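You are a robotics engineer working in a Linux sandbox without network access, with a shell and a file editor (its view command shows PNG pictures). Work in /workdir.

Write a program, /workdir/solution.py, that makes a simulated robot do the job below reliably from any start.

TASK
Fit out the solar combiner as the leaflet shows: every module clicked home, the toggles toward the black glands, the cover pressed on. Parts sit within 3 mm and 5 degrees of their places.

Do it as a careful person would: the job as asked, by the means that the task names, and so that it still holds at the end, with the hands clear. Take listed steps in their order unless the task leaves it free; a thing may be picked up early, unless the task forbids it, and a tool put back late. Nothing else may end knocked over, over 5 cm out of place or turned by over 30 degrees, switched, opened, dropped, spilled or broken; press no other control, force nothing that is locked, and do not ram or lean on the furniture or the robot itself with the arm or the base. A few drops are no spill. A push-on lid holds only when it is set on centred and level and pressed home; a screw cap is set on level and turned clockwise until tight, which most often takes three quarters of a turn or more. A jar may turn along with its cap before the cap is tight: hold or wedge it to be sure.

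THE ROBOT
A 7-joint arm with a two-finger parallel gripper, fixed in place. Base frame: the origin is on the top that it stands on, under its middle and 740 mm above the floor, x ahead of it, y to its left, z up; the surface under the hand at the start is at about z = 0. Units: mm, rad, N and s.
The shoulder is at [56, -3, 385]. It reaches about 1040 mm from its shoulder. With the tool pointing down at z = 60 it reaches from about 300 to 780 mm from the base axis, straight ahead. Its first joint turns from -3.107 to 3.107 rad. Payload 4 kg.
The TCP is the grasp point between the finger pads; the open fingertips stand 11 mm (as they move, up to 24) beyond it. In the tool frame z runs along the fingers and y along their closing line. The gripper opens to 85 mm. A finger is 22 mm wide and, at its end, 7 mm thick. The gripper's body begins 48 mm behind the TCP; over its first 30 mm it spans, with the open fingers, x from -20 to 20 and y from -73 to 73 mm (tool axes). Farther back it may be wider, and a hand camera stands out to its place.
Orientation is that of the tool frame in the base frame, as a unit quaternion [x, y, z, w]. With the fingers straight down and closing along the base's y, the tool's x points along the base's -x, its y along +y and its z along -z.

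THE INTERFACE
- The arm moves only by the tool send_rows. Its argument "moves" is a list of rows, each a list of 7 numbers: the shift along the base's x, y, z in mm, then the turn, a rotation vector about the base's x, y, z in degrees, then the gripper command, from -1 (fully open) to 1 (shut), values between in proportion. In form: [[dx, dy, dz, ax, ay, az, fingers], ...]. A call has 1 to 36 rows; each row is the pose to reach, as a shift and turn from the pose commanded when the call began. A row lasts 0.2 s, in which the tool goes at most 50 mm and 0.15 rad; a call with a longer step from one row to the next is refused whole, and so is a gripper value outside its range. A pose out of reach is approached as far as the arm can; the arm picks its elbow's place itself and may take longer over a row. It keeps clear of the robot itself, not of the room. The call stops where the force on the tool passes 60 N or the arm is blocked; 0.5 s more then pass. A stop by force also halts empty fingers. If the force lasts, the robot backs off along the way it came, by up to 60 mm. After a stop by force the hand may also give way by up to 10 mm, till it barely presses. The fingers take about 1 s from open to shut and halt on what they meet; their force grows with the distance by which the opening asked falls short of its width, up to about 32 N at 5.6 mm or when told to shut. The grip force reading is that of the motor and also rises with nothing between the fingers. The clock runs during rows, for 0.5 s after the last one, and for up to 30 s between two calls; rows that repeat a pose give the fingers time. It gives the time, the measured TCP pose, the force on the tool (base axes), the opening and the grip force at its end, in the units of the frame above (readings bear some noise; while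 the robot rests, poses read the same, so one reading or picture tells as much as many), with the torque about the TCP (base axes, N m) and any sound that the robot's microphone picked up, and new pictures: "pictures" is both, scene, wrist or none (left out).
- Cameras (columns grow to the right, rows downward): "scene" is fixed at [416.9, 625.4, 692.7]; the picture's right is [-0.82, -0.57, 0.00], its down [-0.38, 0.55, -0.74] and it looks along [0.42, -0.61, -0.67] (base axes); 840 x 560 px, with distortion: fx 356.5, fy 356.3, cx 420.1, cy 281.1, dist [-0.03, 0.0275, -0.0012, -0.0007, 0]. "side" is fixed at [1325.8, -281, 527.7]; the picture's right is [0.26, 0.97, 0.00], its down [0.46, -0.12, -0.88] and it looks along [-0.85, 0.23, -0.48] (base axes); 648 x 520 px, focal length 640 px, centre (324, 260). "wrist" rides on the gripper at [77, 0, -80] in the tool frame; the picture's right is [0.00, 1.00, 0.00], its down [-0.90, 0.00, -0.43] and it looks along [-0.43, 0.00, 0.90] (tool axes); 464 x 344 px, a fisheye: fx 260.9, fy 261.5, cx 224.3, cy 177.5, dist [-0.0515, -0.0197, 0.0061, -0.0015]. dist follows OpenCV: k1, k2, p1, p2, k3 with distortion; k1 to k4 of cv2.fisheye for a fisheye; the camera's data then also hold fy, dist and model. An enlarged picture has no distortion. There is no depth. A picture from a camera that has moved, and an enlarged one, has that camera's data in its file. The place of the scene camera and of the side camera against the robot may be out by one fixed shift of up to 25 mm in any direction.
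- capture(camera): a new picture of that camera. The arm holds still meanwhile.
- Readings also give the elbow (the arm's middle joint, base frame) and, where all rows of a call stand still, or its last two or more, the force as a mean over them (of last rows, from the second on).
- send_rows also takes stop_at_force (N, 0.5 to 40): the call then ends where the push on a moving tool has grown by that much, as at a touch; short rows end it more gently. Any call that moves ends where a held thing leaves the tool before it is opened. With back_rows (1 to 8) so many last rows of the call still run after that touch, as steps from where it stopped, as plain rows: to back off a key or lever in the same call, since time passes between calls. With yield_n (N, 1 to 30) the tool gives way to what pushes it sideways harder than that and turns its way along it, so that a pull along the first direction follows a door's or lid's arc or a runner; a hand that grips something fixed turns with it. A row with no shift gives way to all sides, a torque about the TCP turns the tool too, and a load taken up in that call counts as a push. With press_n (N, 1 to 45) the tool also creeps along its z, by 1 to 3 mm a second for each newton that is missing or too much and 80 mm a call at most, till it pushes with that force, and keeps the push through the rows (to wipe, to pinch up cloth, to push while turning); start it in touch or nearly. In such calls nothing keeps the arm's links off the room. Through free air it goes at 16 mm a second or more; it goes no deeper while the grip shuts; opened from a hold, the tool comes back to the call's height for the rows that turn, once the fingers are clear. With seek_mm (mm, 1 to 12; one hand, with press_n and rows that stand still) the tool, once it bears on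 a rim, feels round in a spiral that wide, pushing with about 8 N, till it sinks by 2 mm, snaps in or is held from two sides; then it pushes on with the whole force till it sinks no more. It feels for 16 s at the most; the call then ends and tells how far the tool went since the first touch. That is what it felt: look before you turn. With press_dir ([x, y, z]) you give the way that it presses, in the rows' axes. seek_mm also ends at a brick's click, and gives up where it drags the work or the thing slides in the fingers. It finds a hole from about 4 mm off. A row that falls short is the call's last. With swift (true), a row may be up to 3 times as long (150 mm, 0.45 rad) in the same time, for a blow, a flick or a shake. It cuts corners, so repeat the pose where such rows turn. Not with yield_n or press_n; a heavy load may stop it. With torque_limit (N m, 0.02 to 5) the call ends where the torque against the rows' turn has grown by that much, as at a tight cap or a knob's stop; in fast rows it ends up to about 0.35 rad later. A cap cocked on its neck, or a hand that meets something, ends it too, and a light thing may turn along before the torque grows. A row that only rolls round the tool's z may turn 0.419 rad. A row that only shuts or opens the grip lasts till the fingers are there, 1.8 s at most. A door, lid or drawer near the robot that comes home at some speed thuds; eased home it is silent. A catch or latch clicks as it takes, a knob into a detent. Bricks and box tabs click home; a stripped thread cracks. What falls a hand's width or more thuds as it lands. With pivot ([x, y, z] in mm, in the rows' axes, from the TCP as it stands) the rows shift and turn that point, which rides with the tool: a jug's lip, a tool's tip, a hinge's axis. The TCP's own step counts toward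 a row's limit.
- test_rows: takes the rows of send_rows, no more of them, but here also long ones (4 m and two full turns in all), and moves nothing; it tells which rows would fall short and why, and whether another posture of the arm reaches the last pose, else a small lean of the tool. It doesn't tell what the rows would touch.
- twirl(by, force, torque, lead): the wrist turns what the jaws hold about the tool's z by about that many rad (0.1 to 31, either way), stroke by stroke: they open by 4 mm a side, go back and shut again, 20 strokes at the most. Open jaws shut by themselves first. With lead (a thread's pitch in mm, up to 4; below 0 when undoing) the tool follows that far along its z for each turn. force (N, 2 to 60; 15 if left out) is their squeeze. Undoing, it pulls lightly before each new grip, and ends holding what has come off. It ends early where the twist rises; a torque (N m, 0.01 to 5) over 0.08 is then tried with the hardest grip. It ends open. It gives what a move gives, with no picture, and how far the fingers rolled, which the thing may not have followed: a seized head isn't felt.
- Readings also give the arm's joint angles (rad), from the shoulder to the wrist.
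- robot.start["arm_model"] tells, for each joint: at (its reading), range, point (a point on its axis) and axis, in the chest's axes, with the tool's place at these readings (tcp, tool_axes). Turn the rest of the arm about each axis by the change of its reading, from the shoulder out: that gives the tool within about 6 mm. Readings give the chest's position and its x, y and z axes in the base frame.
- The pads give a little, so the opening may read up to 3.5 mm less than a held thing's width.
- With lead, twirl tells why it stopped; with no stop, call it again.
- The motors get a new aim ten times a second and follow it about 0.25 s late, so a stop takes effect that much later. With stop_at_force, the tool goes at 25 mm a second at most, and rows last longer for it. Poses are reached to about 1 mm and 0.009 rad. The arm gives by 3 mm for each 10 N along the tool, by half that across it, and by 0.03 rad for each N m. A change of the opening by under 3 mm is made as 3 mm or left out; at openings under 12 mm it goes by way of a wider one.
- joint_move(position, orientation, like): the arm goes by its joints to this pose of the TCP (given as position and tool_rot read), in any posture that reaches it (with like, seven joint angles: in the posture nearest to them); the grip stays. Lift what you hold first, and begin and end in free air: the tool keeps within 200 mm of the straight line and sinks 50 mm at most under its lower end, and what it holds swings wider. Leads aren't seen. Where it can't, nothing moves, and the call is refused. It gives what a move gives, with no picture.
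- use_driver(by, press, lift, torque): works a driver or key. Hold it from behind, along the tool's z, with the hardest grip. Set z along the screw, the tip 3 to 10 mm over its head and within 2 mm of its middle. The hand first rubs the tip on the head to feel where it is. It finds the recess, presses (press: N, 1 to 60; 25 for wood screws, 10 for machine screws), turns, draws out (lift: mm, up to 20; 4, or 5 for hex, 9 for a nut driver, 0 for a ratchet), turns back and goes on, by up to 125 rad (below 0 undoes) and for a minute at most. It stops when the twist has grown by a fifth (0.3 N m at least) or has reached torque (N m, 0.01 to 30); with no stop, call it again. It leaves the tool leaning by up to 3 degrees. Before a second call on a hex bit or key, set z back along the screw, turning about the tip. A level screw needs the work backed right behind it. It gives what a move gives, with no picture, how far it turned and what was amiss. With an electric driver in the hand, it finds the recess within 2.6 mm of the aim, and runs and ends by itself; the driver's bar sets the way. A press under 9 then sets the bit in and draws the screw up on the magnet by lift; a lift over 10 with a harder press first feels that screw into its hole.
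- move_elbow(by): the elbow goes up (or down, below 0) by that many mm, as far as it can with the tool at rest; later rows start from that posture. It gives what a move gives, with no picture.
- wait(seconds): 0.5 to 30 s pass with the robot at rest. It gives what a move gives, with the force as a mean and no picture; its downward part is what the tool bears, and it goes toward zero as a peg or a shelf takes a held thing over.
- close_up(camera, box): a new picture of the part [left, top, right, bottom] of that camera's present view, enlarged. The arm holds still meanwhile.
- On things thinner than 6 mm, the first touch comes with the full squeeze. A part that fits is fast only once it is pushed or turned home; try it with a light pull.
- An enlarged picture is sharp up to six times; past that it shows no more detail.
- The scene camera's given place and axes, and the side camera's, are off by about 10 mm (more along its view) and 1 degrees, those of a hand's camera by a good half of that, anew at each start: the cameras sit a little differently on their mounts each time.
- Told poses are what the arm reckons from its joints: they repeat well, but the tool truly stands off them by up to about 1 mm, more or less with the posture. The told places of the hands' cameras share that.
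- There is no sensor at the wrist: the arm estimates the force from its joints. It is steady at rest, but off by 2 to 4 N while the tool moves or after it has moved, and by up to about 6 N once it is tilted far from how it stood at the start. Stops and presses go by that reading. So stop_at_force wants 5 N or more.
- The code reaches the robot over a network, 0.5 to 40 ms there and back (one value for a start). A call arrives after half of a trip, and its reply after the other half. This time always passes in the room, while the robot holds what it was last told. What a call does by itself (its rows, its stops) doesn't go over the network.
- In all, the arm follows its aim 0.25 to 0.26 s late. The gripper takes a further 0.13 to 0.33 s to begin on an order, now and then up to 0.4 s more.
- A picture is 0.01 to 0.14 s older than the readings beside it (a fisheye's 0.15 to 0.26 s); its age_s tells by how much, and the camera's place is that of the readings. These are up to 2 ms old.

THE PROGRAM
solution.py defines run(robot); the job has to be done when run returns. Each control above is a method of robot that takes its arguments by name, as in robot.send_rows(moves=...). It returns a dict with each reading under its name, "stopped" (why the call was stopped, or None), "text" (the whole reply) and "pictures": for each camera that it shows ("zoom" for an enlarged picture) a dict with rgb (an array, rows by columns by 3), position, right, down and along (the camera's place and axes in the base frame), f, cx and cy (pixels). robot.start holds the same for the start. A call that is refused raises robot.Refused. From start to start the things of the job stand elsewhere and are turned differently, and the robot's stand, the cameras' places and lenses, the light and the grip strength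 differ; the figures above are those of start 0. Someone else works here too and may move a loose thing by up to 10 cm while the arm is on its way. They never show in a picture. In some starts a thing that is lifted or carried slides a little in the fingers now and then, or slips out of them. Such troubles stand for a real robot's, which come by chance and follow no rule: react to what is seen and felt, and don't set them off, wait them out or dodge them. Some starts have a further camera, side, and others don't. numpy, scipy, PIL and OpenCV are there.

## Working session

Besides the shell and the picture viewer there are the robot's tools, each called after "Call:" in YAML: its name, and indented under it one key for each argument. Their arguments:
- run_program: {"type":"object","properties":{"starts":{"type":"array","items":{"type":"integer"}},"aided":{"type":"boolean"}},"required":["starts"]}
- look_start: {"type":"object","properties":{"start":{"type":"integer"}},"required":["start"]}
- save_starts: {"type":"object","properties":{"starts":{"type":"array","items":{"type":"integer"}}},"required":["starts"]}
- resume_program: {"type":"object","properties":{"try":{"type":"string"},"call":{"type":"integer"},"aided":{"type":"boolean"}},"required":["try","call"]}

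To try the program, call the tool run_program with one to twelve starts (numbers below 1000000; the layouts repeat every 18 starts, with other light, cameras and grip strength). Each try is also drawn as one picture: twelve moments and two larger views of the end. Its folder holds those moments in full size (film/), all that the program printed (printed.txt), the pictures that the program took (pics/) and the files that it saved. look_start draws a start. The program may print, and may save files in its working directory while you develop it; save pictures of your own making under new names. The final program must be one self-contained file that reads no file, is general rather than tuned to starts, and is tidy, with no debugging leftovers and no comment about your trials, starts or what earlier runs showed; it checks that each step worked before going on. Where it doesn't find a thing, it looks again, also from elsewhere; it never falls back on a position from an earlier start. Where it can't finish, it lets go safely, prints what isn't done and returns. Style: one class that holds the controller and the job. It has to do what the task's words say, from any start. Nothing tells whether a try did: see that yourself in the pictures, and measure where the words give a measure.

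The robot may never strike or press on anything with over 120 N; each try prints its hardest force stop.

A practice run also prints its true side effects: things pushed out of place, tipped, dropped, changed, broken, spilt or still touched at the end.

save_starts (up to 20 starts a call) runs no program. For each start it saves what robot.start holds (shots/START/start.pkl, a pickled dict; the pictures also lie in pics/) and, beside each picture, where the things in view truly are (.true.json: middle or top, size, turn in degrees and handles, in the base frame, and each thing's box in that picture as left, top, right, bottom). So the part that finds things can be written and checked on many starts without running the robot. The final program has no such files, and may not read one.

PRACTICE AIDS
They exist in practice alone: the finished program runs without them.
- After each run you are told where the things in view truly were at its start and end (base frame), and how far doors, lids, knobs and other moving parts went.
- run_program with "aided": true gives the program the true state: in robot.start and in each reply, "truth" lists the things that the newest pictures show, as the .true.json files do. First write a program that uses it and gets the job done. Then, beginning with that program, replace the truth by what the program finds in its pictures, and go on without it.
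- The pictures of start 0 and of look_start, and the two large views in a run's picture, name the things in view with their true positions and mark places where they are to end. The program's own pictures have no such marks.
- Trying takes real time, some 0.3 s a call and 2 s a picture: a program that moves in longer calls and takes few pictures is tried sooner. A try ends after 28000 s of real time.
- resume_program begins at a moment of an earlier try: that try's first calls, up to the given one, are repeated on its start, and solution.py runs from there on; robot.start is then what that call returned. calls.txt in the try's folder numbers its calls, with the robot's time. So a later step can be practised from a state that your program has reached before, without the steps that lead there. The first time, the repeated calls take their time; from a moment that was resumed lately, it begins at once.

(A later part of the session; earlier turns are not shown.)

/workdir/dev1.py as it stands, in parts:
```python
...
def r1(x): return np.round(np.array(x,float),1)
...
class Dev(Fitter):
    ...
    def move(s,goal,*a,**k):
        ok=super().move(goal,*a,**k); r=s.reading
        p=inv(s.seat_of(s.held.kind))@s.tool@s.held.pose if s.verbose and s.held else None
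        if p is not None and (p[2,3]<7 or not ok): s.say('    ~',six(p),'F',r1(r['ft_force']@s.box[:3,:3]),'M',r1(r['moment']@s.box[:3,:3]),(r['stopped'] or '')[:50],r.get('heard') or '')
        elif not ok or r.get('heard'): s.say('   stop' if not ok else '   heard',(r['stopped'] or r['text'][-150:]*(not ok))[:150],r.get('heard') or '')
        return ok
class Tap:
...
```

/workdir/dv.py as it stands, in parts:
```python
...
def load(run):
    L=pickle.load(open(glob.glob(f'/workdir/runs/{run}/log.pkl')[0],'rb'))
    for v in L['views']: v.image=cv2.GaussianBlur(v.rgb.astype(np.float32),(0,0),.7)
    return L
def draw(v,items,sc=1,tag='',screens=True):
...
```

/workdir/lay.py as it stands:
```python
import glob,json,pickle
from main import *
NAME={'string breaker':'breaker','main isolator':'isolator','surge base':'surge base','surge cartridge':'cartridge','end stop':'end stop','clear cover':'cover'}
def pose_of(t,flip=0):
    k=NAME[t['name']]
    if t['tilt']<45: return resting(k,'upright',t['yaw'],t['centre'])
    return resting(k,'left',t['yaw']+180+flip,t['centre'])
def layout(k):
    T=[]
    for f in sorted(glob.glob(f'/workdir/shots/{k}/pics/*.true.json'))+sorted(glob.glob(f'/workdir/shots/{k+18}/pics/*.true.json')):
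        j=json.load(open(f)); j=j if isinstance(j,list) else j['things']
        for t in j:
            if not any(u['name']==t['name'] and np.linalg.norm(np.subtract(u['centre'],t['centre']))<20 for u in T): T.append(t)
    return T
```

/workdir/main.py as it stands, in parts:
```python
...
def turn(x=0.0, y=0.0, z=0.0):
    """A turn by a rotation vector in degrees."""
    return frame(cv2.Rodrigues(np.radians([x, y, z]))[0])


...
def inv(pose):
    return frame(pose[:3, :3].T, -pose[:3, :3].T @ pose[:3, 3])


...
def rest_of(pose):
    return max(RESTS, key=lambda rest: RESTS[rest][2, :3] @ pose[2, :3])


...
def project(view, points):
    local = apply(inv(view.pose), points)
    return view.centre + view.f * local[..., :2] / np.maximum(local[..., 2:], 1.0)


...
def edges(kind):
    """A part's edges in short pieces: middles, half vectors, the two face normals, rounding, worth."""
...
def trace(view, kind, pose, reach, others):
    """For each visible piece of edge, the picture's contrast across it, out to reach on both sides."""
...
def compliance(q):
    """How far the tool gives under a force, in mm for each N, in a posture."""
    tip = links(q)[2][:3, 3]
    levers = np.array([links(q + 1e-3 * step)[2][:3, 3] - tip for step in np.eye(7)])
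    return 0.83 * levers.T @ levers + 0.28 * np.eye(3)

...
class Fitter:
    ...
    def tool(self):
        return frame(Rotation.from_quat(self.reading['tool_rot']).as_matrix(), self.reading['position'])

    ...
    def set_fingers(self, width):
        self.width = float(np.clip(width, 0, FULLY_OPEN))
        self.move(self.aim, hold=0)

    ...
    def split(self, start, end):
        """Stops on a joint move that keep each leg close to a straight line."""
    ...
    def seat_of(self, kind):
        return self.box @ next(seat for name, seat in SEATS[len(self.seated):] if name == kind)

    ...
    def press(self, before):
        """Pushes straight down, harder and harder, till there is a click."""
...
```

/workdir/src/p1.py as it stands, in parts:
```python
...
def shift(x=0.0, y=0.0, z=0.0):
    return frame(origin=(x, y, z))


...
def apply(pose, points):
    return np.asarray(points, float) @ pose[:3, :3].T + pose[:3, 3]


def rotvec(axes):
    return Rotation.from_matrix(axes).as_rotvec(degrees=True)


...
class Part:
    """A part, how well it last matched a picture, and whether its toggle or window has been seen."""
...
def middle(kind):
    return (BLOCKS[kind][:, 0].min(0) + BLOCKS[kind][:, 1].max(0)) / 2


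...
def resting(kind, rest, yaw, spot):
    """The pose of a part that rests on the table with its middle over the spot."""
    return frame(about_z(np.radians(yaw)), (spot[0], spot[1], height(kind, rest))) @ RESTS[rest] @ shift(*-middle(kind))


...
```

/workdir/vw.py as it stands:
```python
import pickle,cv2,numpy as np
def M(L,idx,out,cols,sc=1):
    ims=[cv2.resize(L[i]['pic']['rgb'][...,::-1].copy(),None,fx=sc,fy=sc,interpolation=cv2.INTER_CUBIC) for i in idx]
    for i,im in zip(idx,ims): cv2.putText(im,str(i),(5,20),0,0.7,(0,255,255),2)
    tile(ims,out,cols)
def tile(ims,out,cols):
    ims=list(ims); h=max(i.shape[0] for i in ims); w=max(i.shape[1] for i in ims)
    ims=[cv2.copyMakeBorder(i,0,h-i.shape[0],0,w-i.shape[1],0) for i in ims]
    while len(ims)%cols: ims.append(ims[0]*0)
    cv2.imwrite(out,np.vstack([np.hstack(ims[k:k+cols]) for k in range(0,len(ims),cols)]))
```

View /workdir/v/a.png

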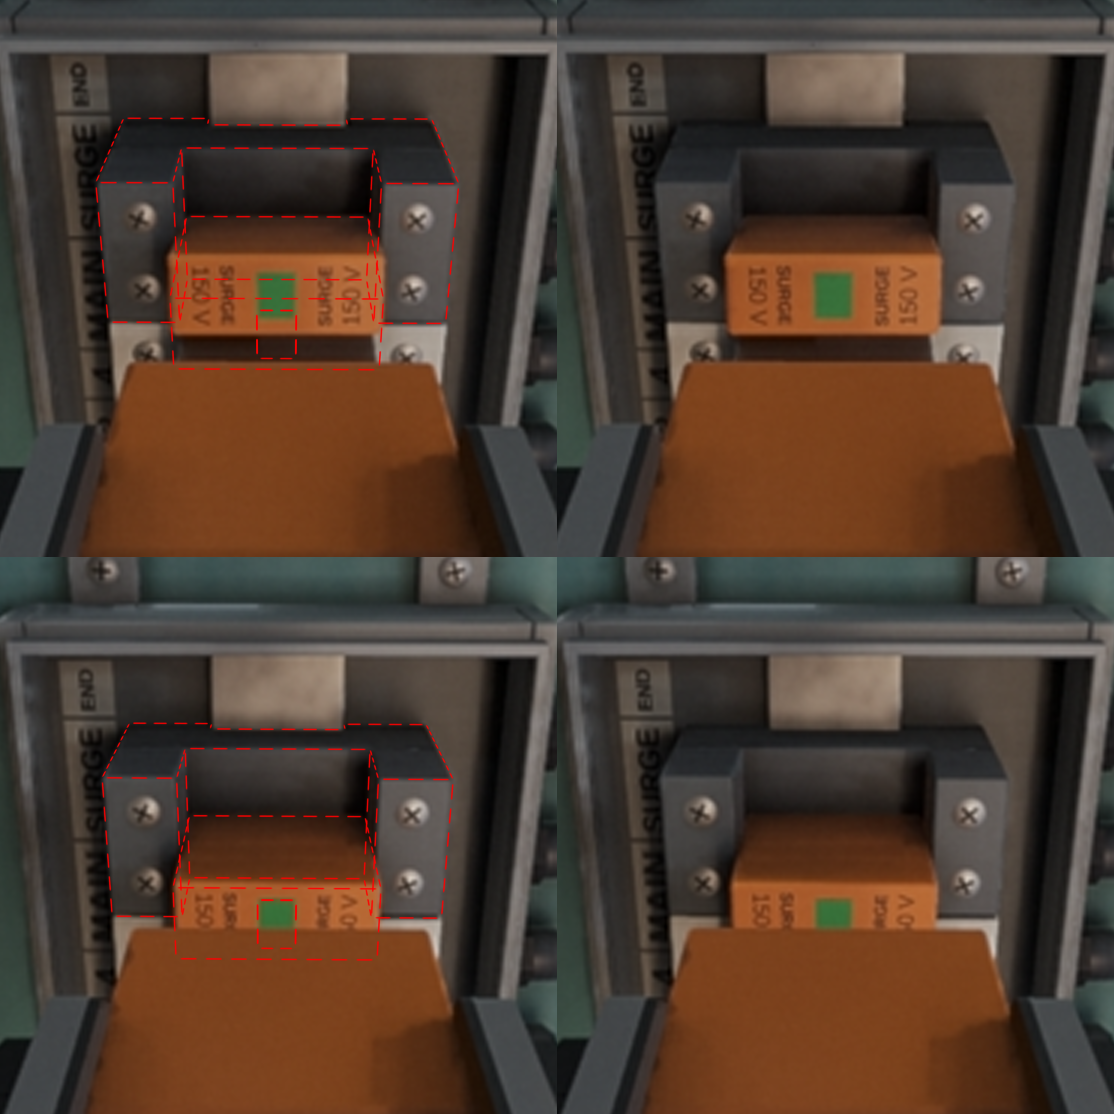

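```bash
cd /workdir && python3 - <<'E'
from dv import *
L=load('020_start4')
for v in L['views']:
    if 440<=v.n<=530: print(v.n,[(np.round(apply(inv(L['box']),t['centre']),1),t['tilt']) for t in v.truth or [] if ('cartr' in t['name'] or 'base' in t['name']) and abs(apply(inv(L['box']),t['centre'])[1])<30])
v=[v for v in L['views'] if v.n==950][0]
for t in v.truth: print(t['name'],np.round(apply(inv(L['box']),t['centre']),1),t['yaw'],t['tilt'])
E
sed -n 462,471p runs/020_start4/calls.txt; ls runs/020_start4/film; cat runs/020_start4/printed.txt
```

```text
441 [(array([51.7,  0.8, 30.6]), 0)]
448 [(array([51.7,  0.8, 30.6]), 0)]
451 [(array([51.7,  0.8, 30.6]), 0), (array([ 46.6,   0.1, 152.6]), 1)]
454 [(array([51.7,  0.8, 30.6]), 0), (array([48.1,  0.1, 87.6]), 2)]
469 [(array([51.7,  0.8, 30.6]), 0), (array([48.1,  0.1, 52.6]), 12)]
473 [(array([51.7,  0.8, 30.6]), 0), (array([48.1,  0.1, 52.6]), 12)]
476 [(array([51.7,  0.8, 30.6]), 0), (array([48.1,  0.1, 52.6]), 12)]
483 [(array([51.7,  0.8, 30.6]), 0), (array([48.1,  0.1, 52.6]), 12)]
486 [(array([51.7,  0.8, 30.6]), 0), (array([48.1,  0.1, 52.6]), 12), (array([ 66.4,   0.1, 153.6]), 2)]
489 [(array([51.7,  0.8, 30.6]), 0), (array([48.1,  0.1, 52.6]), 13), (array([67.9,  0.1, 91.6]), 3)]
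496 [(array([51.7,  0.8, 30.6]), 0), (array([43.2,  0.8, 50.6]), 0), (array([ 62.9,   0.8, 137.6]), 8)]
499 [(array([51.7,  0.8, 30.6]), 0), (array([43.2,  0.8, 50.6]), 0)]
503 [(array([51.7,  0.8, 30.6]), 0), (array([43.2,  0.8, 50.6]), 0)]
508 [(array([51.7,  0.8, 30.6]), 0), (array([43.2,  0.8, 50.6]), 0)]
513 [(array([51.7,  0.8, 30.6]), 0), (array([43.2,  0.8, 50.6]), 0)]
516 [(array([51.7,  0.8, 30.6]), 0), (array([43.2,  0.8, 50.6]), 0)]
523 [(array([51.7,  0.8, 30.6]), 0), (array([43.2,  0.8, 50.6]), 0)]
526 [(array([51.7,  0.8, 30.6]), 0), (array([43.2,  0.8, 50.6]), 0), (array([ 64.3,  -0.6, 152.6]), 1)]
529 [(array([51.7,  0.8, 30.6]), 0), (array([43.2,  0.8, 50.6]), 0), (array([65.1,  0.1, 86.6]), 2)]
string breaker [-47.3   0.7  43.5] 135.0 0
string breaker [-29.7  -0.   43.6] 135.0 0
string breaker [-65.   -0.   43.5] 135.0 0
string breaker [-11.3   0.   43.6] 135.0 0
main isolator [15.6  0.1 43.6] 135.0 0
surge base [51.7  0.8 30.6] 135.0 0
surge cartridge [43.2  0.8 51.6] 135.0 0
surge cartridge [62.3  0.1 51.6] 135.0 2
end stop [ -11.8 -200.1  114.6] 85.0 90
clear cover [233.3  90.9  39.7] 100.0 0
462 799.6 s send_rows
463 800.8 s send_rows
464 801.7 s send_rows
465 802.9 s send_rows
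466 807.6 s send_rows
467 812.2 s joint_move
468 813.2 s wait
469 813.3 s close_up
470 816.6 s joint_move
471 817.7 s send_rows
00_0s.png
01_54s.png
02_98s.png
03_160s.png
04_226s.png
05_374s.png
06_524s.png
07_768s.png
08_902s.png
09_1111s.png
10_1301s.png
11_1532s.png
Trouble('the end stop could not be fitted') seated 8 picks 22 troubles 19 cpu 45 wall 494
```

```bash
cd /workdir && sed -n 151,171p runs/020_start4/out.txt | cut -c1-200; grep -n -B6 -A1 SEATED runs/020_start4/out.txt | head -52 | cut -c1-140
```

```text
[457 794s]     ~ [-0.7 -0.1  4.   0.   0.2 -0. ] F [ 1.2 -0.9 -0.4] M [0.1 0.2 0.1] stopped in row 5: the force on the tool changed by 
[458 795s]     ~ [-0.6 -0.2  4.   0.   0.3  0.1] F [ 1.1 -0.9  3.2] M [0.1 0.2 0.1]  
[459 796s]     ~ [-0.9 -0.2  3.8 -0.2  0.8  0.1] F [ 0.3 -1.6  8.2] M [0.1 0.3 0.1]  
[460 798s]     ~ [-0.9 -0.2  3.  -0.1  0.9 -0. ] F [-0.  -0.  11.6] M [0.1 0.3 0.1]  
[461 799s]     ~ [ 0.3  0.  -2.  -0.2  0.8  0.3] F [-1.1 -3.   5.5] M [0.  0.3 0.1]  snap
[462 800s]     ~ [ 0.5  0.  -2.  -0.2  0.7  0.3] F [ 0.1 -1.6 -0.4] M [0.1 0.2 0. ]  
[463 801s]     ~ [ 0.7 -0.1 -1.  -0.2  0.4  0.3] F [ 1.8 -0.9 -6.6] M [0.1 0.1 0. ]  
[464 802s]     ~ [ 0.6 -0.2 -0.8 -0.1  0.6  0.3] F [ 2.9 -0.2  0.3] M [0.1 0.  0. ]  
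[465 803s]     ~ [ 0.9 -0.1 -1.8 -0.1  0.6  0.3] F [ 0.5 -1.5 -0.7] M [0.1 0.1 0.1]  
[466 808s] SEATED cartridge
[466 808s] inspect cartr:ov(631,-386)0.76
[469 813s]   note - + cartr:up(632,-385)0.91*
[469 813s] PICK cartr:up(632,-385)0.91* w 45 tilt 0
[483 835s]   hold [-1.8 -0.3 -3.1  0.  -2.5 -0. ] 0.81 open 45.1
[483 835s] push_home
[486 840s]   hold [-0.3  0.2  0.1  0.1 -0.1  0.1] 0.76 open 45.1
[489 844s]   hold [ 0.1 -0.1  0.   0.   0.1 -0. ] 0.84 open 45.1
[490 846s]     ~ [ 4.6 -0.1 37.9  0.1  0.2  0.3] F [ 2.2 -0.8  1.3] M [ 0.2  0.3 -0. ] stopped in row 1: the force on the tool changed by 
[491 847s]     ~ [-0.3 -0.8 36.9  0.1  0.7 -0.1] F [ 1.6 -1.1 -1.7] M [0.3 0.4 0. ] stopped in row 2: the force on the tool changed by 
Trouble: the hand did not get through (stopped in row 2: the force on the tool changed by as much as was asked; the commanded pose now lies on the row's line, as far along as the tool got).
[496 852s]   hold [-2.2 -0.2  1.1  0.   4.5 -0. ] 0.84 open 44.8
16-[81 133s]     ~ [ 0.6 -0.3  1.8 -0.2  0.3  0.1] F [-0.  -0.4 13.8] M [ 0.2 -0.2  0.2]  
17-[82 134s]     ~ [ 0.7 -0.7  1.1 -0.2  0.3  0.1] F [-0.8 -0.9 16.8] M [ 0.3 -0.3  0.2]  snap
18-[83 135s]     ~ [ 0.6 -0.7  1.1 -0.   0.2  0.1] F [ 0.8 -0.3  0.5] M [ 0.2 -0.2  0.2]  
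19-[84 136s]     ~ [ 0.5 -0.7  1.1 -0.   0.2  0.1] F [ 0.9  0.2 -7.5] M [ 0.2 -0.1  0.2]  
20-[85 137s]     ~ [ 0.5 -0.7  1.1 -0.   0.2  0.1] F [ 1.3  0.1 -2.6] M [ 0.3 -0.2  0.2]  
21-[86 138s]     ~ [-0.4 -1.2  1.6 -0.1  0.6 -0.2] F [-1.1 -0.7 -0.4] M [ 0.1 -0.   0.1]  
22:[87 143s] SEATED breaker
23-[87 143s] PICK break:up(672,-144)0.94* w 45 tilt 0
--
32-[113 180s]     ~ [ 0.3 -0.5  1.3 -0.1  0.6  0.1] F [ 0.8 -0.6 15.2] M [ 0.2  0.3 -0. ]  
33-[114 181s]     ~ [ 0.3 -0.2  0.5 -0.1  0.6  0.1] F [ 0.2 -0.8 16.6] M [ 0.2  0.2 -0. ]  snap
34-[115 182s]     ~ [-0.2 -0.2  0.5 -0.1  0.6  0.1] F [-0.8 -1.8  0.8] M [ 0.2  0.1 -0.1]  
35-[116 183s]     ~ [ 0.  -0.3  0.5 -0.1  0.4  0.1] F [ 1.9 -3.6 -9.4] M [ 0.2  0.2 -0.1]  
36-[117 184s]     ~ [-0.2 -0.2  0.5 -0.1  0.6  0.2] F [ 3.4 -3.2 -2.4] M [ 0.2  0.1 -0.1]  
37-[118 185s]     ~ [-1.6  0.7  1.   0.1  1.3  0.2] F [ 0.4 -1.4  0.2] M [ 0.2  0.1 -0. ]  
38:[119 190s] SEATED breaker
39-[119 190s] PICK break:up(628,-258)0.92* w 45 tilt 0
--
48-[145 226s]     ~ [ 1.1 -0.4  1.9 -0.2  0.7  0. ] F [ 1.3 -0.4 14.5] M [0.1 0.4 0.2]  
49-[146 227s]     ~ [ 1.  -0.4  1.  -0.2  0.6 -0.1] F [ 0.2 -0.9 17.8] M [0.2 0.3 0.1]  snap
50-[147 228s]     ~ [ 0.5 -0.6  1.  -0.3  0.5  0. ] F [ 2.4 -2.5  0.8] M [0.2 0.3 0.1]  
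51-[148 229s]     ~ [ 0.6 -0.5  1.  -0.2  0.4  0. ] F [ 3.2 -2.  -5.5] M [0.2 0.4 0.1]  
52-[149 230s]     ~ [ 0.5 -0.6  1.  -0.3  0.5  0. ] F [ 4.2 -1.8  1.6] M [0.2 0.3 0.1]  
53-[150 231s]     ~ [-0.8 -0.2  1.1 -0.3  0.5 -0.1] F [ 0.9 -0.4  0.7] M [0.2 0.3 0.1]  
54:[151 236s] SEATED breaker
55-[151 236s] PICK break:up(739,-384)0.91* w 45 tilt 10
--
69-[204 338s]     ~ [-0.1 -0.1  0.8 -0.1  0.5 -0.2] F [ 0.1 -1.8 13.7] M [0.2 0.1 0. ]  
70-[205 340s]     ~ [ 0.1  0.5 -0.3  0.   0.5 -0.2] F [-0.8 -1.2 17.3] M [ 0.3 -0.   0.1]  snap
71-[206 340s]     ~ [ 0.   0.4 -0.3  0.   0.5 -0.2] F [-0.3 -1.7  0.5] M [0.2 0.  0. ]  
72-[207 342s]     ~ [ 0.1  0.5 -0.3  0.1  0.3 -0.2] F [ 2.1  0.1 -8.7] M [0.2 0.1 0.1]  
73-[208 343s]     ~ [ 0.   0.4 -0.3 -0.1  0.4 -0.2] F [ 1.4 -0.6 -0.8] M [ 0.2 -0.   0.1]  
74-[209 344s]     ~ [-0.1  0.3 -0.2 -0.1  0.4 -0.2] F [ 0.  -1.3  0.1] M [0.2 0.  0.1]  
75:[210 348s] SEATED breaker
76-[210 348s] PICK isola:le(548,-365)0.94* w 45 tilt 35
--
92-[265 443s]     ~ [-0.1 -0.1  0.9 -0.1  0.5 -0.1] F [ 0.6 -1.  12.2] M [0.  0.2 0. ]  
93-[266 444s]     ~ [ 0.1 -0.2  0.   0.   0.5 -0.1] F [ 1.1 -1.3 16.2] M [0.2 0.1 0.1]  snap
94-[267 445s]     ~ [ 0.1 -0.2  0.   0.   0.5 -0.1] F [ 0.4 -0.8 -2.7] M [-0.   0.4  0.1]  
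95-[268 446s]     ~ [ 0.3 -0.3  0.  -0.   0.3 -0.1] F [ 2.6 -1.3 -8.6] M [-0.1  0.5  0. ]  
96-[269 447s]     ~ [ 0.3 -0.3  0.  -0.   0.3 -0.1] F [ 0.8 -0.6 -4. ] M [0.  0.3 0. ]  
97-[270 449s]     ~ [ 0.3 -0.3  0.1 -0.   0.3 -0.1] F [ 0.2 -0.5 -0.3] M [0.  0.2 0. ]  
98:[271 453s] SEATED isolator
99-[271 453s] inspect surge:le(832,-236)0.83
--
116-[330 561s]     ~ [-0.1  0.2  0.9 -0.1  0.3 -0.2] F [ 1.2 -1.3 13.6] M [ 0.1  0.1 -0.1]  
117-[331 562s]     ~ [ 0.5  0.2 -0.1 -0.2  0.3 -0.3] F [ 0.4 -1.1 15.2] M [ 0.   0.  -0.1]  snap
118-[332 563s]     ~ [ 0.5  0.2 -0.  -0.2  0.3 -0.3] F [ 0.1 -0.1  0. ] M [ 0.   0.2 -0. ]  
119-[333 564s]     ~ [ 0.5  0.2 -0.  -0.2  0.3 -0.3] F [ 1.5  0.6 -8.6] M [ 0.   0.2 -0. ]  
120-[334 565s]     ~ [ 0.5  0.2 -0.  -0.2  0.3 -0.3] F [ 2.   0.9 -1.6] M [ 0.1  0.1 -0. ]  
121-[335 566s]     ~ [ 0.2  0.2  0.1 -0.2  0.3 -0.3] F [ 0.3 -0.1 -0.1] M [ 0.   0.2 -0. ]  
122:[336 571s] SEATED surge base
```

```bash
cd /workdir && cat >> dev1.py <<'E'
def resumed(robot,run,n):
    """a Dev with the state that an earlier try had at call n"""
    L=pickle.load(open(f'/workdir/runs/{run}/log.pkl','rb')); v=[v for v in L['views'] if v.n<=n][-1]
    st=pickle.load(open(f'/workdir/shots/{int(run.split("start")[1])%36}/start.pkl','rb')) if 'start' not in L else L['start']
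    t=Tap(robot); d=Dev(SimpleNamespace(start=st)); d.robot=t; t.n=n; d.views=[]
    d.reading=robot.start if 'tool_rot' in robot.start else t.wait(seconds=0.5); d.aim=d.tool
    d.box,d.fixed,d.leaflet,d.area,d.mount=L['box'],L['fixed'],L['leaflet'],L['area'],L['mount']
    d.loose=[Part(*k) for k in v.known]; d.seated=[Part(*k) for k in v.seated]
    if v.held:
        d.held=Part(*v.held); w=min((z[2] for z in ZONES[d.held.kind]),key=lambda w:abs(w-d.reading['opening']))
        d.grip=SimpleNamespace(pose=inv(d.held.pose),width=w); d.width=w-SQUEEZE; d.origin=resting(d.held.kind,'upright',0,(500,0))
    else: d.width=min(85,d.reading['opening'])
    return d
def truth(d,name=''):
    r=d.robot.send_rows(moves=[[0,0,0,0,0,0,1-2*d.width/85]],pictures='both')
    print('  truth',[(t['name'][-7:],r1(apply(inv(d.box),t['centre'])).tolist(),t['tilt']) for t in r['truth'] if name in t['name'] and abs(apply(inv(d.box),t['centre'])[1])<40])
E
cat > solution.py <<'E'
import sys; sys.path.insert(0,'/workdir')
from dev1 import *
def run(robot):
    d=resumed(robot,'020_start4',461); d.verbose=True
    truth(d,'cartr'); d.move(d.tool); truth(d,'cartr')
    d.set_fingers(57); truth(d,'cartr')
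    d.move(shift(z=60)@d.aim); truth(d,'cartr')
    d.robot.wait(seconds=5); truth(d,'cartr')
    d.move(shift(z=-60)@d.aim); d.set_fingers(36); truth(d,'cartr')
    s=d.tool
    for f in (3,5,7,9,12,15,18,22):
        d.move(shift(*compliance(d.joints)@(f*UP))@s,hold=2); truth(d,'cartr')
E
cat sol_dev.py
```

```text
import sys; sys.path.insert(0,'/workdir')
from dev1 import run
```

Call:
resume_program:
  try: "020_start4"
  call: 461
  aided: true

```text
start 4: the program ran to its end; ended at 830 s after 28 calls; force stops 0; side effects: cb cart0 is still touched; picture: runs/021_start4/film.png
truly, at the start (base frame, mm): string breaker middle [671.0, -144.0, 36.0], turned 130.0 degrees; string breaker middle [627.0, -257.0, 36.0], turned 124.0 degrees; string breaker middle [734.0, -149.0, 36.0], turned 132.0 degrees; string breaker middle [738.0, -383.0, 36.0], turned 165.0 degrees; main isolator middle [547.0, -365.0, 18.0], turned 63.0 degrees; surge base middle [830.0, -234.0, 18.0], turned 12.0 degrees; surge cartridge middle [530.0, -19.0, 9.0], turned -103.0 degrees; surge cartridge middle [425.0, -264.0, 9.0], turned 162.0 degrees; end stop middle [440.0, 71.0, 5.0], turned 163.0 degrees; clear cover middle [285.0, -66.0, 39.0], turned 100.0 degrees
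truly, at the end (base frame, mm): string breaker middle [547.0, -201.0, 43.0], turned 135.0 degrees; string breaker middle [535.0, -188.0, 43.0], turned 135.0 degrees; string breaker middle [560.0, -213.0, 43.0], turned 135.0 degrees; string breaker middle [522.0, -175.0, 43.0], turned 135.0 degrees; main isolator middle [503.0, -156.0, 43.0], turned 135.0 degrees; surge base middle [477.0, -131.0, 30.0], turned 135.0 degrees; surge cartridge middle [482.0, -136.0, 57.0], turned 135.0 degrees; surge cartridge middle [630.0, -384.0, 21.0], turned 60.0 degrees; end stop middle [440.0, 71.0, 5.0], turned 163.0 degrees; clear cover middle [285.0, -66.0, 39.0], turned 100.0 degrees; leaflet middle [243.0, -407.0, 133.0], turned 140.0 degrees
  truth [('rtridge', [44.6, 0.8, 55.6], 3)]
[463 800s]     ~ [-0.5  0.   3.  -0.4  0.6  0. ] F [-0.9 -0.1 14.7] M [-0.2  0.2 -0. ]  
  truth [('rtridge', [44.6, 0.8, 55.6], 3)]
[465 803s]     ~ [-0.6  0.2  3.5 -0.4  0.7 -0.1] F [ 0.1 -0.4 -0.2] M [-0.2  0.1 -0. ]  
  truth [('rtridge', [44.6, 0.8, 57.6], 3)]
  truth [('rtridge', [44.6, 0.8, 57.6], 3)]
  truth [('rtridge', [44.6, 0.8, 57.6], 3)]
[471 813s]     ~ [ 4.   3.4 -5.3  0.1 -0.2 -0.3] F [ 1.3 -0.6  0.1] M [0.3 0.2 0.1]  
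[472 814s]     ~ [ 2.8  0.9 -2.9 -0.  -0.  -0. ] F [ 1.6 -2.8  3.6] M [0.1 0.2 0.1]  
  truth [('rtridge', [44.6, 0.8, 57.6], 4)]
[474 816s]     ~ [ 2.8  0.8 -3.  -0.1  0.1 -0. ] F [-0.3 -1.6 12.2] M [0.2 0.2 0.1]  
  truth [('rtridge', [44.6, 0.8, 57.6], 4)]
[476 818s]     ~ [ 2.8  0.9 -3.  -0.  -0.  -0. ] F [ 0.6 -0.9 10.7] M [0.1 0.2 0.1]  
  truth [('rtridge', [44.6, 0.8, 57.6], 4)]
[478 820s]     ~ [ 2.8  0.9 -3.  -0.  -0.  -0. ] F [ 0.2 -1.3  8.6] M [0.1 0.2 0.1]  
  truth [('rtridge', [44.6, 0.8, 57.6], 4)]
[480 822s]     ~ [ 2.8  0.9 -3.  -0.  -0.  -0. ] F [-0.3 -1.4  6.3] M [0.1 0.2 0.1]  
  truth [('rtridge', [44.6, 0.8, 57.6], 4)]
[482 824s]     ~ [ 2.9  0.9 -2.9  0.  -0.2 -0.1] F [ 0.7 -0.7  4.9] M [0.1 0.3 0.1]  
  truth [('rtridge', [44.6, 0.8, 57.6], 3)]
[484 826s]     ~ [ 2.8  0.8 -2.9 -0.1 -0.3 -0.1] F [ 0.8 -2.1  2.7] M [0.1 0.2 0. ]  
  truth [('rtridge', [44.6, 0.8, 57.6], 3)]
[486 828s]     ~ [ 2.9  1.  -3.   0.  -0.5 -0.1] F [ 0.4 -3.2 -1.1] M [0.  0.2 0. ]  
  truth [('rtridge', [44.6, 0.8, 57.6], 3)]
[488 829s]     ~ [ 2.9  0.9 -2.8 -0.1 -0.4 -0. ] F [ 0.  -3.4 -2.9] M [0.  0.3 0.1]  
  truth [('rtridge', [44.6, 0.8, 57.6], 3)]
```

```bash
cd /workdir && cat > solution.py <<'E'
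import sys; sys.path.insert(0,'/workdir')
from dev1 import *
def run(robot):
    d=resumed(robot,'020_start4',461); d.verbose=True
    s=d.tool
    for f in (17,20,23,26,30):
        d.move(shift(*compliance(d.joints)@(-f*UP))@s,hold=2)
        if d.reading.get('heard'): break
    truth(d,'cartr'); d.move(d.tool); truth(d,'cartr'); s=d.tool
    d.set_fingers(57); truth(d,'cartr')
    d.robot.wait(seconds=5); truth(d,'cartr')
    d.move(s); d.set_fingers(36); truth(d,'cartr')
    s=d.tool
    for f in (3,5,7,9,12,15,18,22):
        d.move(shift(*compliance(d.joints)@(f*UP))@s,hold=2); truth(d,'cartr')
E
```

```text
(no output)
```

Call:
resume_program:
  try: "020_start4"
  call: 461
  aided: true

```text
start 4: the program ran to its end; ended at 833 s after 31 calls; force stops 0; side effects: cb cart0 is still touched; picture: runs/022_start4/film.png
truly, at the start (base frame, mm): string breaker middle [671.0, -144.0, 36.0], turned 130.0 degrees; string breaker middle [627.0, -257.0, 36.0], turned 124.0 degrees; string breaker middle [734.0, -149.0, 36.0], turned 132.0 degrees; string breaker middle [738.0, -383.0, 36.0], turned 165.0 degrees; main isolator middle [547.0, -365.0, 18.0], turned 63.0 degrees; surge base middle [830.0, -234.0, 18.0], turned 12.0 degrees; surge cartridge middle [530.0, -19.0, 9.0], turned -103.0 degrees; surge cartridge middle [425.0, -264.0, 9.0], turned 162.0 degrees; end stop middle [440.0, 71.0, 5.0], turned 163.0 degrees; clear cover middle [285.0, -66.0, 39.0], turned 100.0 degrees
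truly, at the end (base frame, mm): string breaker middle [547.0, -201.0, 43.0], turned 135.0 degrees; string breaker middle [535.0, -188.0, 43.0], turned 135.0 degrees; string breaker middle [560.0, -213.0, 43.0], turned 135.0 degrees; string breaker middle [522.0, -175.0, 43.0], turned 135.0 degrees; main isolator middle [503.0, -156.0, 43.0], turned 135.0 degrees; surge base middle [477.0, -131.0, 30.0], turned 135.0 degrees; surge cartridge middle [480.0, -134.0, 51.0], turned 135.0 degrees; surge cartridge middle [630.0, -384.0, 21.0], turned 60.0 degrees; end stop middle [440.0, 71.0, 5.0], turned 163.0 degrees; clear cover middle [285.0, -66.0, 39.0], turned 100.0 degrees; leaflet middle [243.0, -407.0, 133.0], turned 140.0 degrees
[462 799s]     ~ [ 1.2  0.2 -2.6 -0.4  0.6  0. ] F [-1.1 -1.6 19.8] M [-0.2  0.1  0.1]  
[463 800s]     ~ [ 1.2  0.2 -2.6 -0.4  0.6  0. ] F [-0.5 -1.9 22.4] M [-0.2  0.   0. ]  
[464 802s]     ~ [ 1.2  0.2 -2.6 -0.4  0.7  0. ] F [-1.7 -0.9 24.1] M [-0.1  0.   0.1]  
[465 803s]     ~ [ 1.2  0.2 -2.6 -0.4  0.7  0. ] F [-1.4 -0.6 26.2] M [-0.1  0.   0.1]  
[466 804s]     ~ [ 1.2  0.3 -2.7 -0.2  0.8 -0. ] F [-1.4 -0.9 30. ] M [-0.   0.   0.1]  
  truth [('rtridge', [46.0, 0.8, 51.6], 3)]
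[468 806s]     ~ [ 1.2  0.3 -2.7 -0.2  0.8 -0. ] F [-0.9 -0.3 15. ] M [-0.2  0.   0. ]  
  truth [('rtridge', [46.0, 0.8, 51.6], 3)]
[470 808s]     ~ [ 1.6  0.4 -2.7 -0.2  0.6 -0. ] F [ 0.1 -0.1 -0.7] M [-0.2  0.1  0. ]  
  truth [('rtridge', [46.0, 0.8, 51.6], 0)]
  truth [('rtridge', [46.0, 0.8, 51.6], 0)]
[474 816s]     ~ [ 1.5  0.4 -2.6 -0.2  0.6 -0. ] F [ 0.3 -0.1 -0.8] M [-0.2  0.1  0. ]  
[475 817s]     ~ [ 1.6  0.3 -2.5 -0.2  0.6  0.1] F [ 0.2 -0.2 -0.4] M [-0.3  0.1  0. ]  
  truth [('rtridge', [46.0, 0.8, 51.6], 0)]
[477 819s]     ~ [ 1.7  0.3 -2.5 -0.2  0.6  0.1] F [-0.5 -0.9 12.4] M [-0.2  0.1  0. ]  
  truth [('rtridge', [46.0, 0.8, 51.6], 0)]
[479 821s]     ~ [ 1.6  0.3 -2.5 -0.2  0.6  0.1] F [ 0.2 -0.5 10.8] M [-0.2  0.2  0. ]  
  truth [('rtridge', [46.0, 0.8, 51.6], 0)]
[481 823s]     ~ [ 1.6  0.3 -2.5 -0.2  0.6  0.1] F [-0.2 -0.8  8.6] M [-0.3  0.2  0. ]  
  truth [('rtridge', [46.0, 0.8, 51.6], 0)]
[483 825s]     ~ [ 1.6  0.3 -2.5 -0.2  0.6  0.1] F [-0.7 -1.1  6.5] M [-0.3  0.2  0. ]  
  truth [('rtridge', [46.0, 0.8, 51.6], 0)]
[485 827s]     ~ [ 1.6  0.3 -2.5 -0.2  0.6  0.1] F [-0.1 -0.7  4.9] M [-0.3  0.2  0. ]  
  truth [('rtridge', [46.0, 0.8, 51.6], 0)]
[487 829s]     ~ [ 1.6  0.3 -2.5 -0.2  0.6  0.1] F [-0.6 -1.1  2.6] M [-0.3  0.2  0. ]  
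  truth [('rtridge', [46.0, 0.8, 51.6], 0)]
[489 830s]     ~ [ 3.1  0.3 -2.4  0.   0.1  0.1] F [ 1.  -2.3 -0.2] M [-0.3  0.2 -0. ]  
  truth [('rtridge', [47.4, 0.8, 51.6], 1)]
[491 832s]     ~ [ 3.   0.3 -2.3 -0.2  0.   0.1] F [ 1.3 -3.3 -2.4] M [-0.4  0.1 -0. ]  
  truth [('rtridge', [47.4, 0.8, 51.6], 1)]
```

```bash
cd /workdir && cat > t10.py <<'E'
from dv import *
from lay import NAME
import sys
for run in sys.argv[1:]:
    L=load(run); print(run); last=None
    for v in L['views']:
        if v.held and v.truth:
            k,h0=v.held; est=v.items[0][1]; c=apply(est,middle(k)); c0=apply(v.tool@h0,middle(k))
            T=[np.array(t['centre']) for t in v.truth if NAME.get(t['name'])==k]
            if not T: continue
            t=min(T,key=lambda t:np.linalg.norm(t-c))
            first=last is None or not last.held
            if first and abs(v.tool[2,2])>.9: print('  ',v.n,k,'prior',np.round((c0-t)@v.tool[:3,:3],1),'est',np.round((c-t)@v.tool[:3,:3],1),'rot',np.round(rotvec(inv(v.tool@h0)[:3,:3]@est[:3,:3]),1))
        last=v
E
python3 t10.py 020_start4 020_start1 020_start2
```

```text
020_start4
   69 breaker prior [-1.3  0.3  0.3] est [-0.9  0.7 -0.1] rot [-0.   0.1 -0. ]
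   101 breaker prior [-0.8  0.5 -0.4] est [-1.1  1.   0.2] rot [-0.1  0.1 -0. ]
   133 breaker prior [-1.2  0.3  0.1] est [-1.1  0.7 -0. ] rot [ 0.  -0.3  0. ]
   165 breaker prior [-0.8 -0.6  0.7] est [-1.5 -0.4  1.2] rot [ 0.  -0.2 -0. ]
   192 breaker prior [1.1 0.9 0.1] est [ 0.7  1.4 -0.2] rot [-0.   0.5 -0. ]
   253 isolator prior [-0.6  0.8  0. ] est [-0.4  1.5 -0.2] rot [ 0.  -0.2 -0. ]
   318 surge base prior [0.4 0.8 0.6] est [0.3 1.  0.6] rot [-0.  -0.2 -0. ]
   350 cartridge prior [-0.3 -0.7  0.5] est [-1.  -0.4  1.4] rot [-0.  -0.1 -0. ]
   448 cartridge prior [-0.9  0.4  0.8] est [-1.8  0.9  1.9] rot [ 0.  -1.4 -0. ]
   483 cartridge prior [-0.3  0.7  0.1] est [-3.1  1.   3.3] rot [ 0.  -2.5 -0. ]
   523 cartridge prior [-0.7  0.7  0.7] est [-1.   0.6  1.7] rot [0.  1.2 0. ]
   594 cartridge prior [-1.1 -0.   0.5] est [-2.7  0.3  2.1] rot [ 0.  -1.6 -0. ]
   665 cartridge prior [-1.9  0.   0.3] est [-3.6  0.3  2.8] rot [-0.1 -1.2 -0. ]
   736 cartridge prior [-1.3 -0.9  0.3] est [-3.1 -0.4  1.8] rot [ 0.1 -1.8  0. ]
   807 cartridge prior [-0.7 -0.1  0.1] est [-2.6  0.1  2.5] rot [ 0.  -1.2  0. ]
   878 cartridge prior [-0.4 -0.2  0.1] est [-2.6  0.3  2.2] rot [ 0.1 -2.1 -0. ]
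   921 end stop prior [ 2.4 -0.2  0.5] est [ 2.3 -0.1  0.3] rot [-0.  -0.1  0. ]
020_start1
   67 breaker prior [0.2 1.3 0.6] est [0.1 1.2 0.5] rot [-0.  -0.1 -0. ]
   99 breaker prior [-0.2 -0.1  0.3] est [-0.2  0.2  0.2] rot [-0.  -0.3 -0. ]
   130 breaker prior [ 0.  -0.4  0.3] est [-0.2 -0.1  0.1] rot [-0.   0.1  0. ]
   161 breaker prior [-0.1  0.5  0.8] est [-0.4  0.4  0.4] rot [-0.  -0.3 -0. ]
   233 isolator prior [-1.1  0.3 -0. ] est [-1.   0.5 -0.3] rot [ 0.  -0.4  0. ]
   268 surge base prior [ 0.1  1.1 -0.3] est [-0.4  1.2 -0.3] rot [-0.  -0.5  0. ]
   328 surge base prior [-0.5  0.  -0. ] est [-0.6  0.  -0.2] rot [-0.  -0.4 -0. ]
   414 cartridge prior [0.1 0.6 0.2] est [-0.9  0.5  0.8] rot [-0.2 -1.7 -0. ]
   485 cartridge prior [-0.3 -0.2  0.3] est [-1.1 -0.2  1.7] rot [-0.  -1.5 -0. ]
   554 cartridge prior [-0.3 -0.5  0.4] est [-1.7 -0.4  1.6] rot [ 0.  -1.5 -0. ]
   625 cartridge prior [ 0.1 -0.4  0.2] est [-1.  -0.5  1.1] rot [ 0.  -1.4 -0. ]
   705 cartridge prior [-0.2 -0.2  0. ] est [-2.4 -0.2  2. ] rot [-0. -2. -0.]
   771 cartridge prior [ 0.6  0.2 -0.2] est [-1.3 -0.1  1.7] rot [-0.  -2.2 -0. ]
   851 cartridge prior [ 0.  -0.1 -0. ] est [-1.9 -0.5  1.8] rot [-0.  -2.4  0. ]
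   918 cartridge prior [ 0.  -0.1  0.2] est [-1.3 -0.3  1.6] rot [ 0.  -1.7  0. ]
   996 cartridge prior [ 0.1 -0.4  0.3] est [-1.9 -0.4  2. ] rot [-0.  -2.1 -0. ]
   1065 cartridge prior [-0.   0.   0.3] est [-1.1 -0.   1.6] rot [ 0.  -1.7 -0. ]
   1145 cartridge prior [ 0.6 -0.3  0.8] est [-1.3  0.   1.9] rot [ 0.1 -2.1 -0. ]
020_start2
   67 breaker prior [ 0.2 -0.7  0.3] est [ 0.  -0.6 -0. ] rot [ 0.1 -0.3  0. ]
   99 breaker prior [0.2 0.5 0.1] est [ 0.1  0.3 -0.2] rot [ 0.1 -0.2 -0. ]
   131 breaker prior [-0.1  0.1  0.9] est [-0.   0.2  0.6] rot [-0.1  0.  -0. ]
   163 breaker prior [-0.4  0.4  0.2] est [-0.6  0.2 -0.3] rot [ 0.  -0.4 -0. ]
   190 breaker prior [0.3 0.4 0. ] est [-0.   0.5 -0. ] rot [-0.  0.  0.]
   222 isolator prior [ 0.5  0.4 -0.6] est [ 0.2  0.3 -0.5] rot [ 0.   0.1 -0. ]
   278 isolator prior [-0.3  0.8  0.2] est [-0.3  0.6  0. ] rot [-0.   0.2 -0. ]
   313 surge base prior [-0.4  0.  -0.3] est [-0.3  0.2 -0.5] rot [-0.  0. -0.]
   338 surge base prior [0.4 0.2 0.5] est [0.1 0.4 0.4] rot [ 0.   0.1 -0. ]
   394 surge base prior [0.4 0.2 0.2] est [0.4 0.3 0.2] rot [-0.1  0.3 -0. ]
```

```bash
cd /workdir && cat > t11.py <<'E'
from dv import *
import main,sys
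from collections import defaultdict
kind=sys.argv[1]; R=defaultdict(list); ims=[]
for run in sys.argv[2:]:
    L=load(run); last=None
    for v in L['views']:
        if v.held and v.held[0]==kind and (last is None or not last.held) and abs(v.tool[2,2])>.99 and rest_of(v.tool@v.held[1])=='upright':
            pose=v.tool@v.held[1]
            if (inv(pose)@v.pose)[0,3]<0: pose=pose@turn(z=180)
            s=trace(v,kind,pose,1.5,[]); off=s.steps[s.contrast.argmax(1)]*s.grain
            c=project(v,apply(pose,middle(kind))); sg=np.sign(((s.pixels-c)*s.across).sum(1))
            P,H=edges(kind)[:2]
            for p,o,g,k in zip(s.points,off,sg,s.contrast.max(1)):
                i=np.linalg.norm(P-p,axis=1).argmin(); ax=abs(H[i]).argmax(); key=tuple('*' if a==ax else round(P[i][a],1) for a in range(3))
                if k>4: R[str(key).replace('np.float64','')].append(o*g)
            if len(ims)<2: ims.append(draw(v,[(kind,pose)],3,v.n,False)[400:900,400:1000])
        last=v
for k,x in R.items(): print(k,len(x),np.round(np.percentile(x,[25,50,75]),2))
tile(ims,'v/a.png',2)
E
python3 t11.py cartridge 020_start4 020_start1
```

```text
('*', (-22.5), (42.0)) 25 [-0.18  0.17  0.51]
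((8.8), '*', (0.0)) 152 [-0.46 -0.24  0.  ]
((-8.8), '*', (42.0)) 152 [-0.22 -0.    0.  ]
((8.8), '*', (42.0)) 151 [0.51 1.   1.16]
((8.8), (-22.5), '*') 103 [-0.37  0.    0.44]
((8.8), (22.5), '*') 104 [-0.58 -0.37  0.  ]
('*', (-4.2), (42.0)) 38 [-0.17  0.    0.3 ]
('*', (-4.2), (42.1)) 38 [-0.17  0.    0.3 ]
('*', (4.2), (42.0)) 38 [-0.69 -0.34 -0.17]
('*', (4.2), (42.1)) 38 [-0.69 -0.34 -0.17]
((6.0), '*', (42.0)) 38 [0.55 0.85 1.01]
((-6.0), '*', (42.1)) 38 [1.29 1.6  1.73]
((6.0), '*', (42.1)) 38 [0.51 0.84 1.01]
('*', (22.5), (42.0)) 28 [-0.51 -0.34  0.  ]
```

View /workdir/v/a.png

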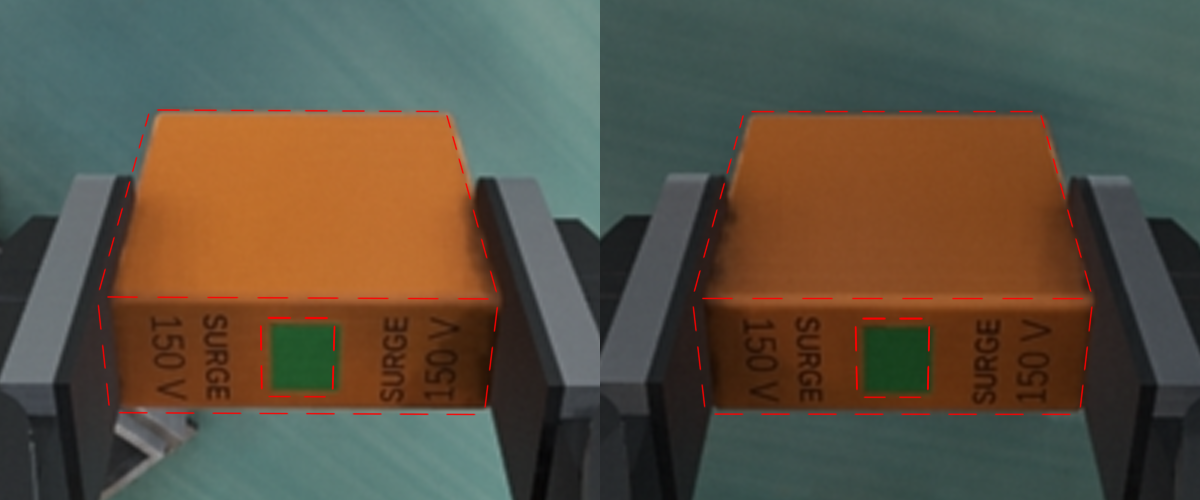

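```bash
cd /workdir && cat > solution.py <<'E'
import sys; sys.path.insert(0,'/workdir')
from dev1 import *
def run(robot):
    d=resumed(robot,'020_start4',454); d.verbose=True
    seat=d.seat_of('cartridge')
    at=lambda x,y,z: seat@shift(x,y,z)@inv(d.held.pose)
    d.move(at(4,0,11),stop_at_force=6); d.move(at(-2,0,9),stop_at_force=8); truth(d,'cartr')
    d.move(at(-2,0,-4),step=1.5,stop_at_force=6); truth(d,'cartr')
    d.press(np.array(d.reading['ft_force'])); truth(d,'cartr')
    d.move(d.tool); s=d.tool
    for f in ((4,0,0),(8,0,0),(0,0,0),(0,0,3),(0,0,5),(0,0,7),(0,0,9),(0,0,12),(0,0,15),(0,0,19),(0,0,24)):
        d.move(shift(*compliance(d.joints)@d.box[:3,:3]@f)@s,hold=2); truth(d,'cartr')
E
```

```text
(no output)
```

Call:
resume_program:
  try: "020_start4"
  call: 454
  aided: true

```text
start 4: the program ran to its end; ended at 824 s after 34 calls; force stops 0; side effects: cb cart0 is still touched; picture: runs/023_start4/film.png
truly, at the start (base frame, mm): string breaker middle [671.0, -144.0, 36.0], turned 130.0 degrees; string breaker middle [627.0, -257.0, 36.0], turned 124.0 degrees; string breaker middle [734.0, -149.0, 36.0], turned 132.0 degrees; string breaker middle [738.0, -383.0, 36.0], turned 165.0 degrees; main isolator middle [547.0, -365.0, 18.0], turned 63.0 degrees; surge base middle [830.0, -234.0, 18.0], turned 12.0 degrees; surge cartridge middle [530.0, -19.0, 9.0], turned -103.0 degrees; surge cartridge middle [425.0, -264.0, 9.0], turned 162.0 degrees; end stop middle [440.0, 71.0, 5.0], turned 163.0 degrees; clear cover middle [285.0, -66.0, 39.0], turned 100.0 degrees
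truly, at the end (base frame, mm): string breaker middle [547.0, -201.0, 43.0], turned 135.0 degrees; string breaker middle [535.0, -188.0, 43.0], turned 135.0 degrees; string breaker middle [560.0, -213.0, 43.0], turned 135.0 degrees; string breaker middle [522.0, -175.0, 43.0], turned 135.0 degrees; main isolator middle [503.0, -156.0, 43.0], turned 135.0 degrees; surge base middle [477.0, -131.0, 30.0], turned 135.0 degrees; surge cartridge middle [483.0, -137.0, 60.0], turned 136.0 degrees; surge cartridge middle [630.0, -384.0, 21.0], turned 60.0 degrees; end stop middle [440.0, 71.0, 5.0], turned 163.0 degrees; clear cover middle [285.0, -66.0, 39.0], turned 100.0 degrees; leaflet middle [243.0, -407.0, 133.0], turned 140.0 degrees
  truth [('rtridge', [43.9, 0.1, 62.6], 2)]
[458 794s]     ~ [-1.8  0.2  4.5  0.4 -0.2 -0.2] F [ 1.2 -0.8 -0.4] M [ 0. -0. -0.] stopped in row 6: the force on the tool changed by 
  truth [('rtridge', [42.5, 0.1, 57.6], 2)]
[460 796s]     ~ [-1.7  0.2  4.4  0.3  0.1  0.2] F [ 0.7 -1.   3. ] M [ 0.  0. -0.]  
[461 798s]     ~ [-1.7  0.2  4.   0.3  0.1  0.2] F [2.  0.  8.6] M [-0.  0. -0.]  
[462 799s]     ~ [-1.5  0.2  3.3  0.3  0.5  0.4] F [ 1.  -0.1 11.3] M [-0.1  0.  -0. ]  
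[463 800s]     ~ [-1.5  0.1  2.9  0.1  0.5  0.4] F [ 1.4  0.1 13.8] M [-0.1  0.  -0. ]  
[464 801s]     ~ [-1.1  0.3 -2.3  0.1  0.6  0.4] F [-2.1 -2.   8.6] M [-0.1  0.   0. ]  snap
  truth [('rtridge', [43.9, 0.1, 51.6], 3)]
[466 803s]     ~ [-1.   0.2 -2.2  0.1  0.8  0.6] F [-0.2 -0.8  0.6] M [-0.  -0.  -0.1]  
[467 804s]     ~ [-1.   0.2 -2.2 -0.   1.1  0.7] F [-3.  -0.9 -0.8] M [-0.  0. -0.]  
  truth [('rtridge', [43.9, 0.1, 51.6], 3)]
[469 806s]     ~ [-0.9  0.3 -2.  -0.   1.7  0.8] F [-7.1 -0.7 -1. ] M [0.  0.2 0.1]  
  truth [('rtridge', [44.6, 0.8, 51.6], 4)]
[471 808s]     ~ [-0.7  0.2 -2.  -0.   0.8  1. ] F [-0.6 -0.9 -0.2] M [0.1 0.  0.1]  
  truth [('rtridge', [43.9, 0.1, 51.6], 3)]
[473 810s]     ~ [-0.7  0.2 -2.   0.   0.7  0.9] F [ 1.6  0.4 -2.5] M [ 0.  -0.   0.2]  
  truth [('rtridge', [43.9, 0.1, 51.6], 3)]
[475 811s]     ~ [-0.9  0.1 -1.7  0.1  0.6  1. ] F [ 2.1  0.9 -5.3] M [ 0.  -0.1  0.1]  
  truth [('rtridge', [43.9, 0.1, 51.6], 3)]
[477 813s]     ~ [-0.9  0.2 -1.6  0.2  0.6  0.9] F [ 2.3  0.7 -8.4] M [ 0.1 -0.1  0.2]  
  truth [('rtridge', [43.9, 0.1, 51.6], 3)]
[479 815s]     ~ [-1.1 -0.2 -0.6  0.3  0.4  1. ] F [ 3.2  1.3 -8.4] M [ 0.1 -0.1  0.1]  
  truth [('rtridge', [43.9, 0.1, 52.6], 3)]
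[481 817s]     ~ [-1.3  0.1  0.1  0.3  0.4  1. ] F [ 3.3  1.6 -8.8] M [ 0.  -0.1  0.1]  
  truth [('rtridge', [43.2, 0.8, 53.6], 3)]
[483 819s]     ~ [-1.5  0.1  1.1  0.3  0.4  0.9] F [  3.4   1.4 -10.1] M [-0.  -0.1  0.1]  
  truth [('rtridge', [43.2, 0.8, 54.6], 3)]
[485 821s]     ~ [-1.5  0.1  2.4  0.2  0.2  0.9] F [  4.2   1.7 -10.5] M [-0.  -0.1  0. ]  
  truth [('rtridge', [43.2, 0.8, 55.6], 2)]
[487 823s]     ~ [-1.6  0.1  6.7  0.4  0.   0.6] F [ 6.5  2.6 -5.1] M [ 0.1 -0.3 -0. ]  
  truth [('rtridge', [43.2, 0.8, 60.6], 2)]
```

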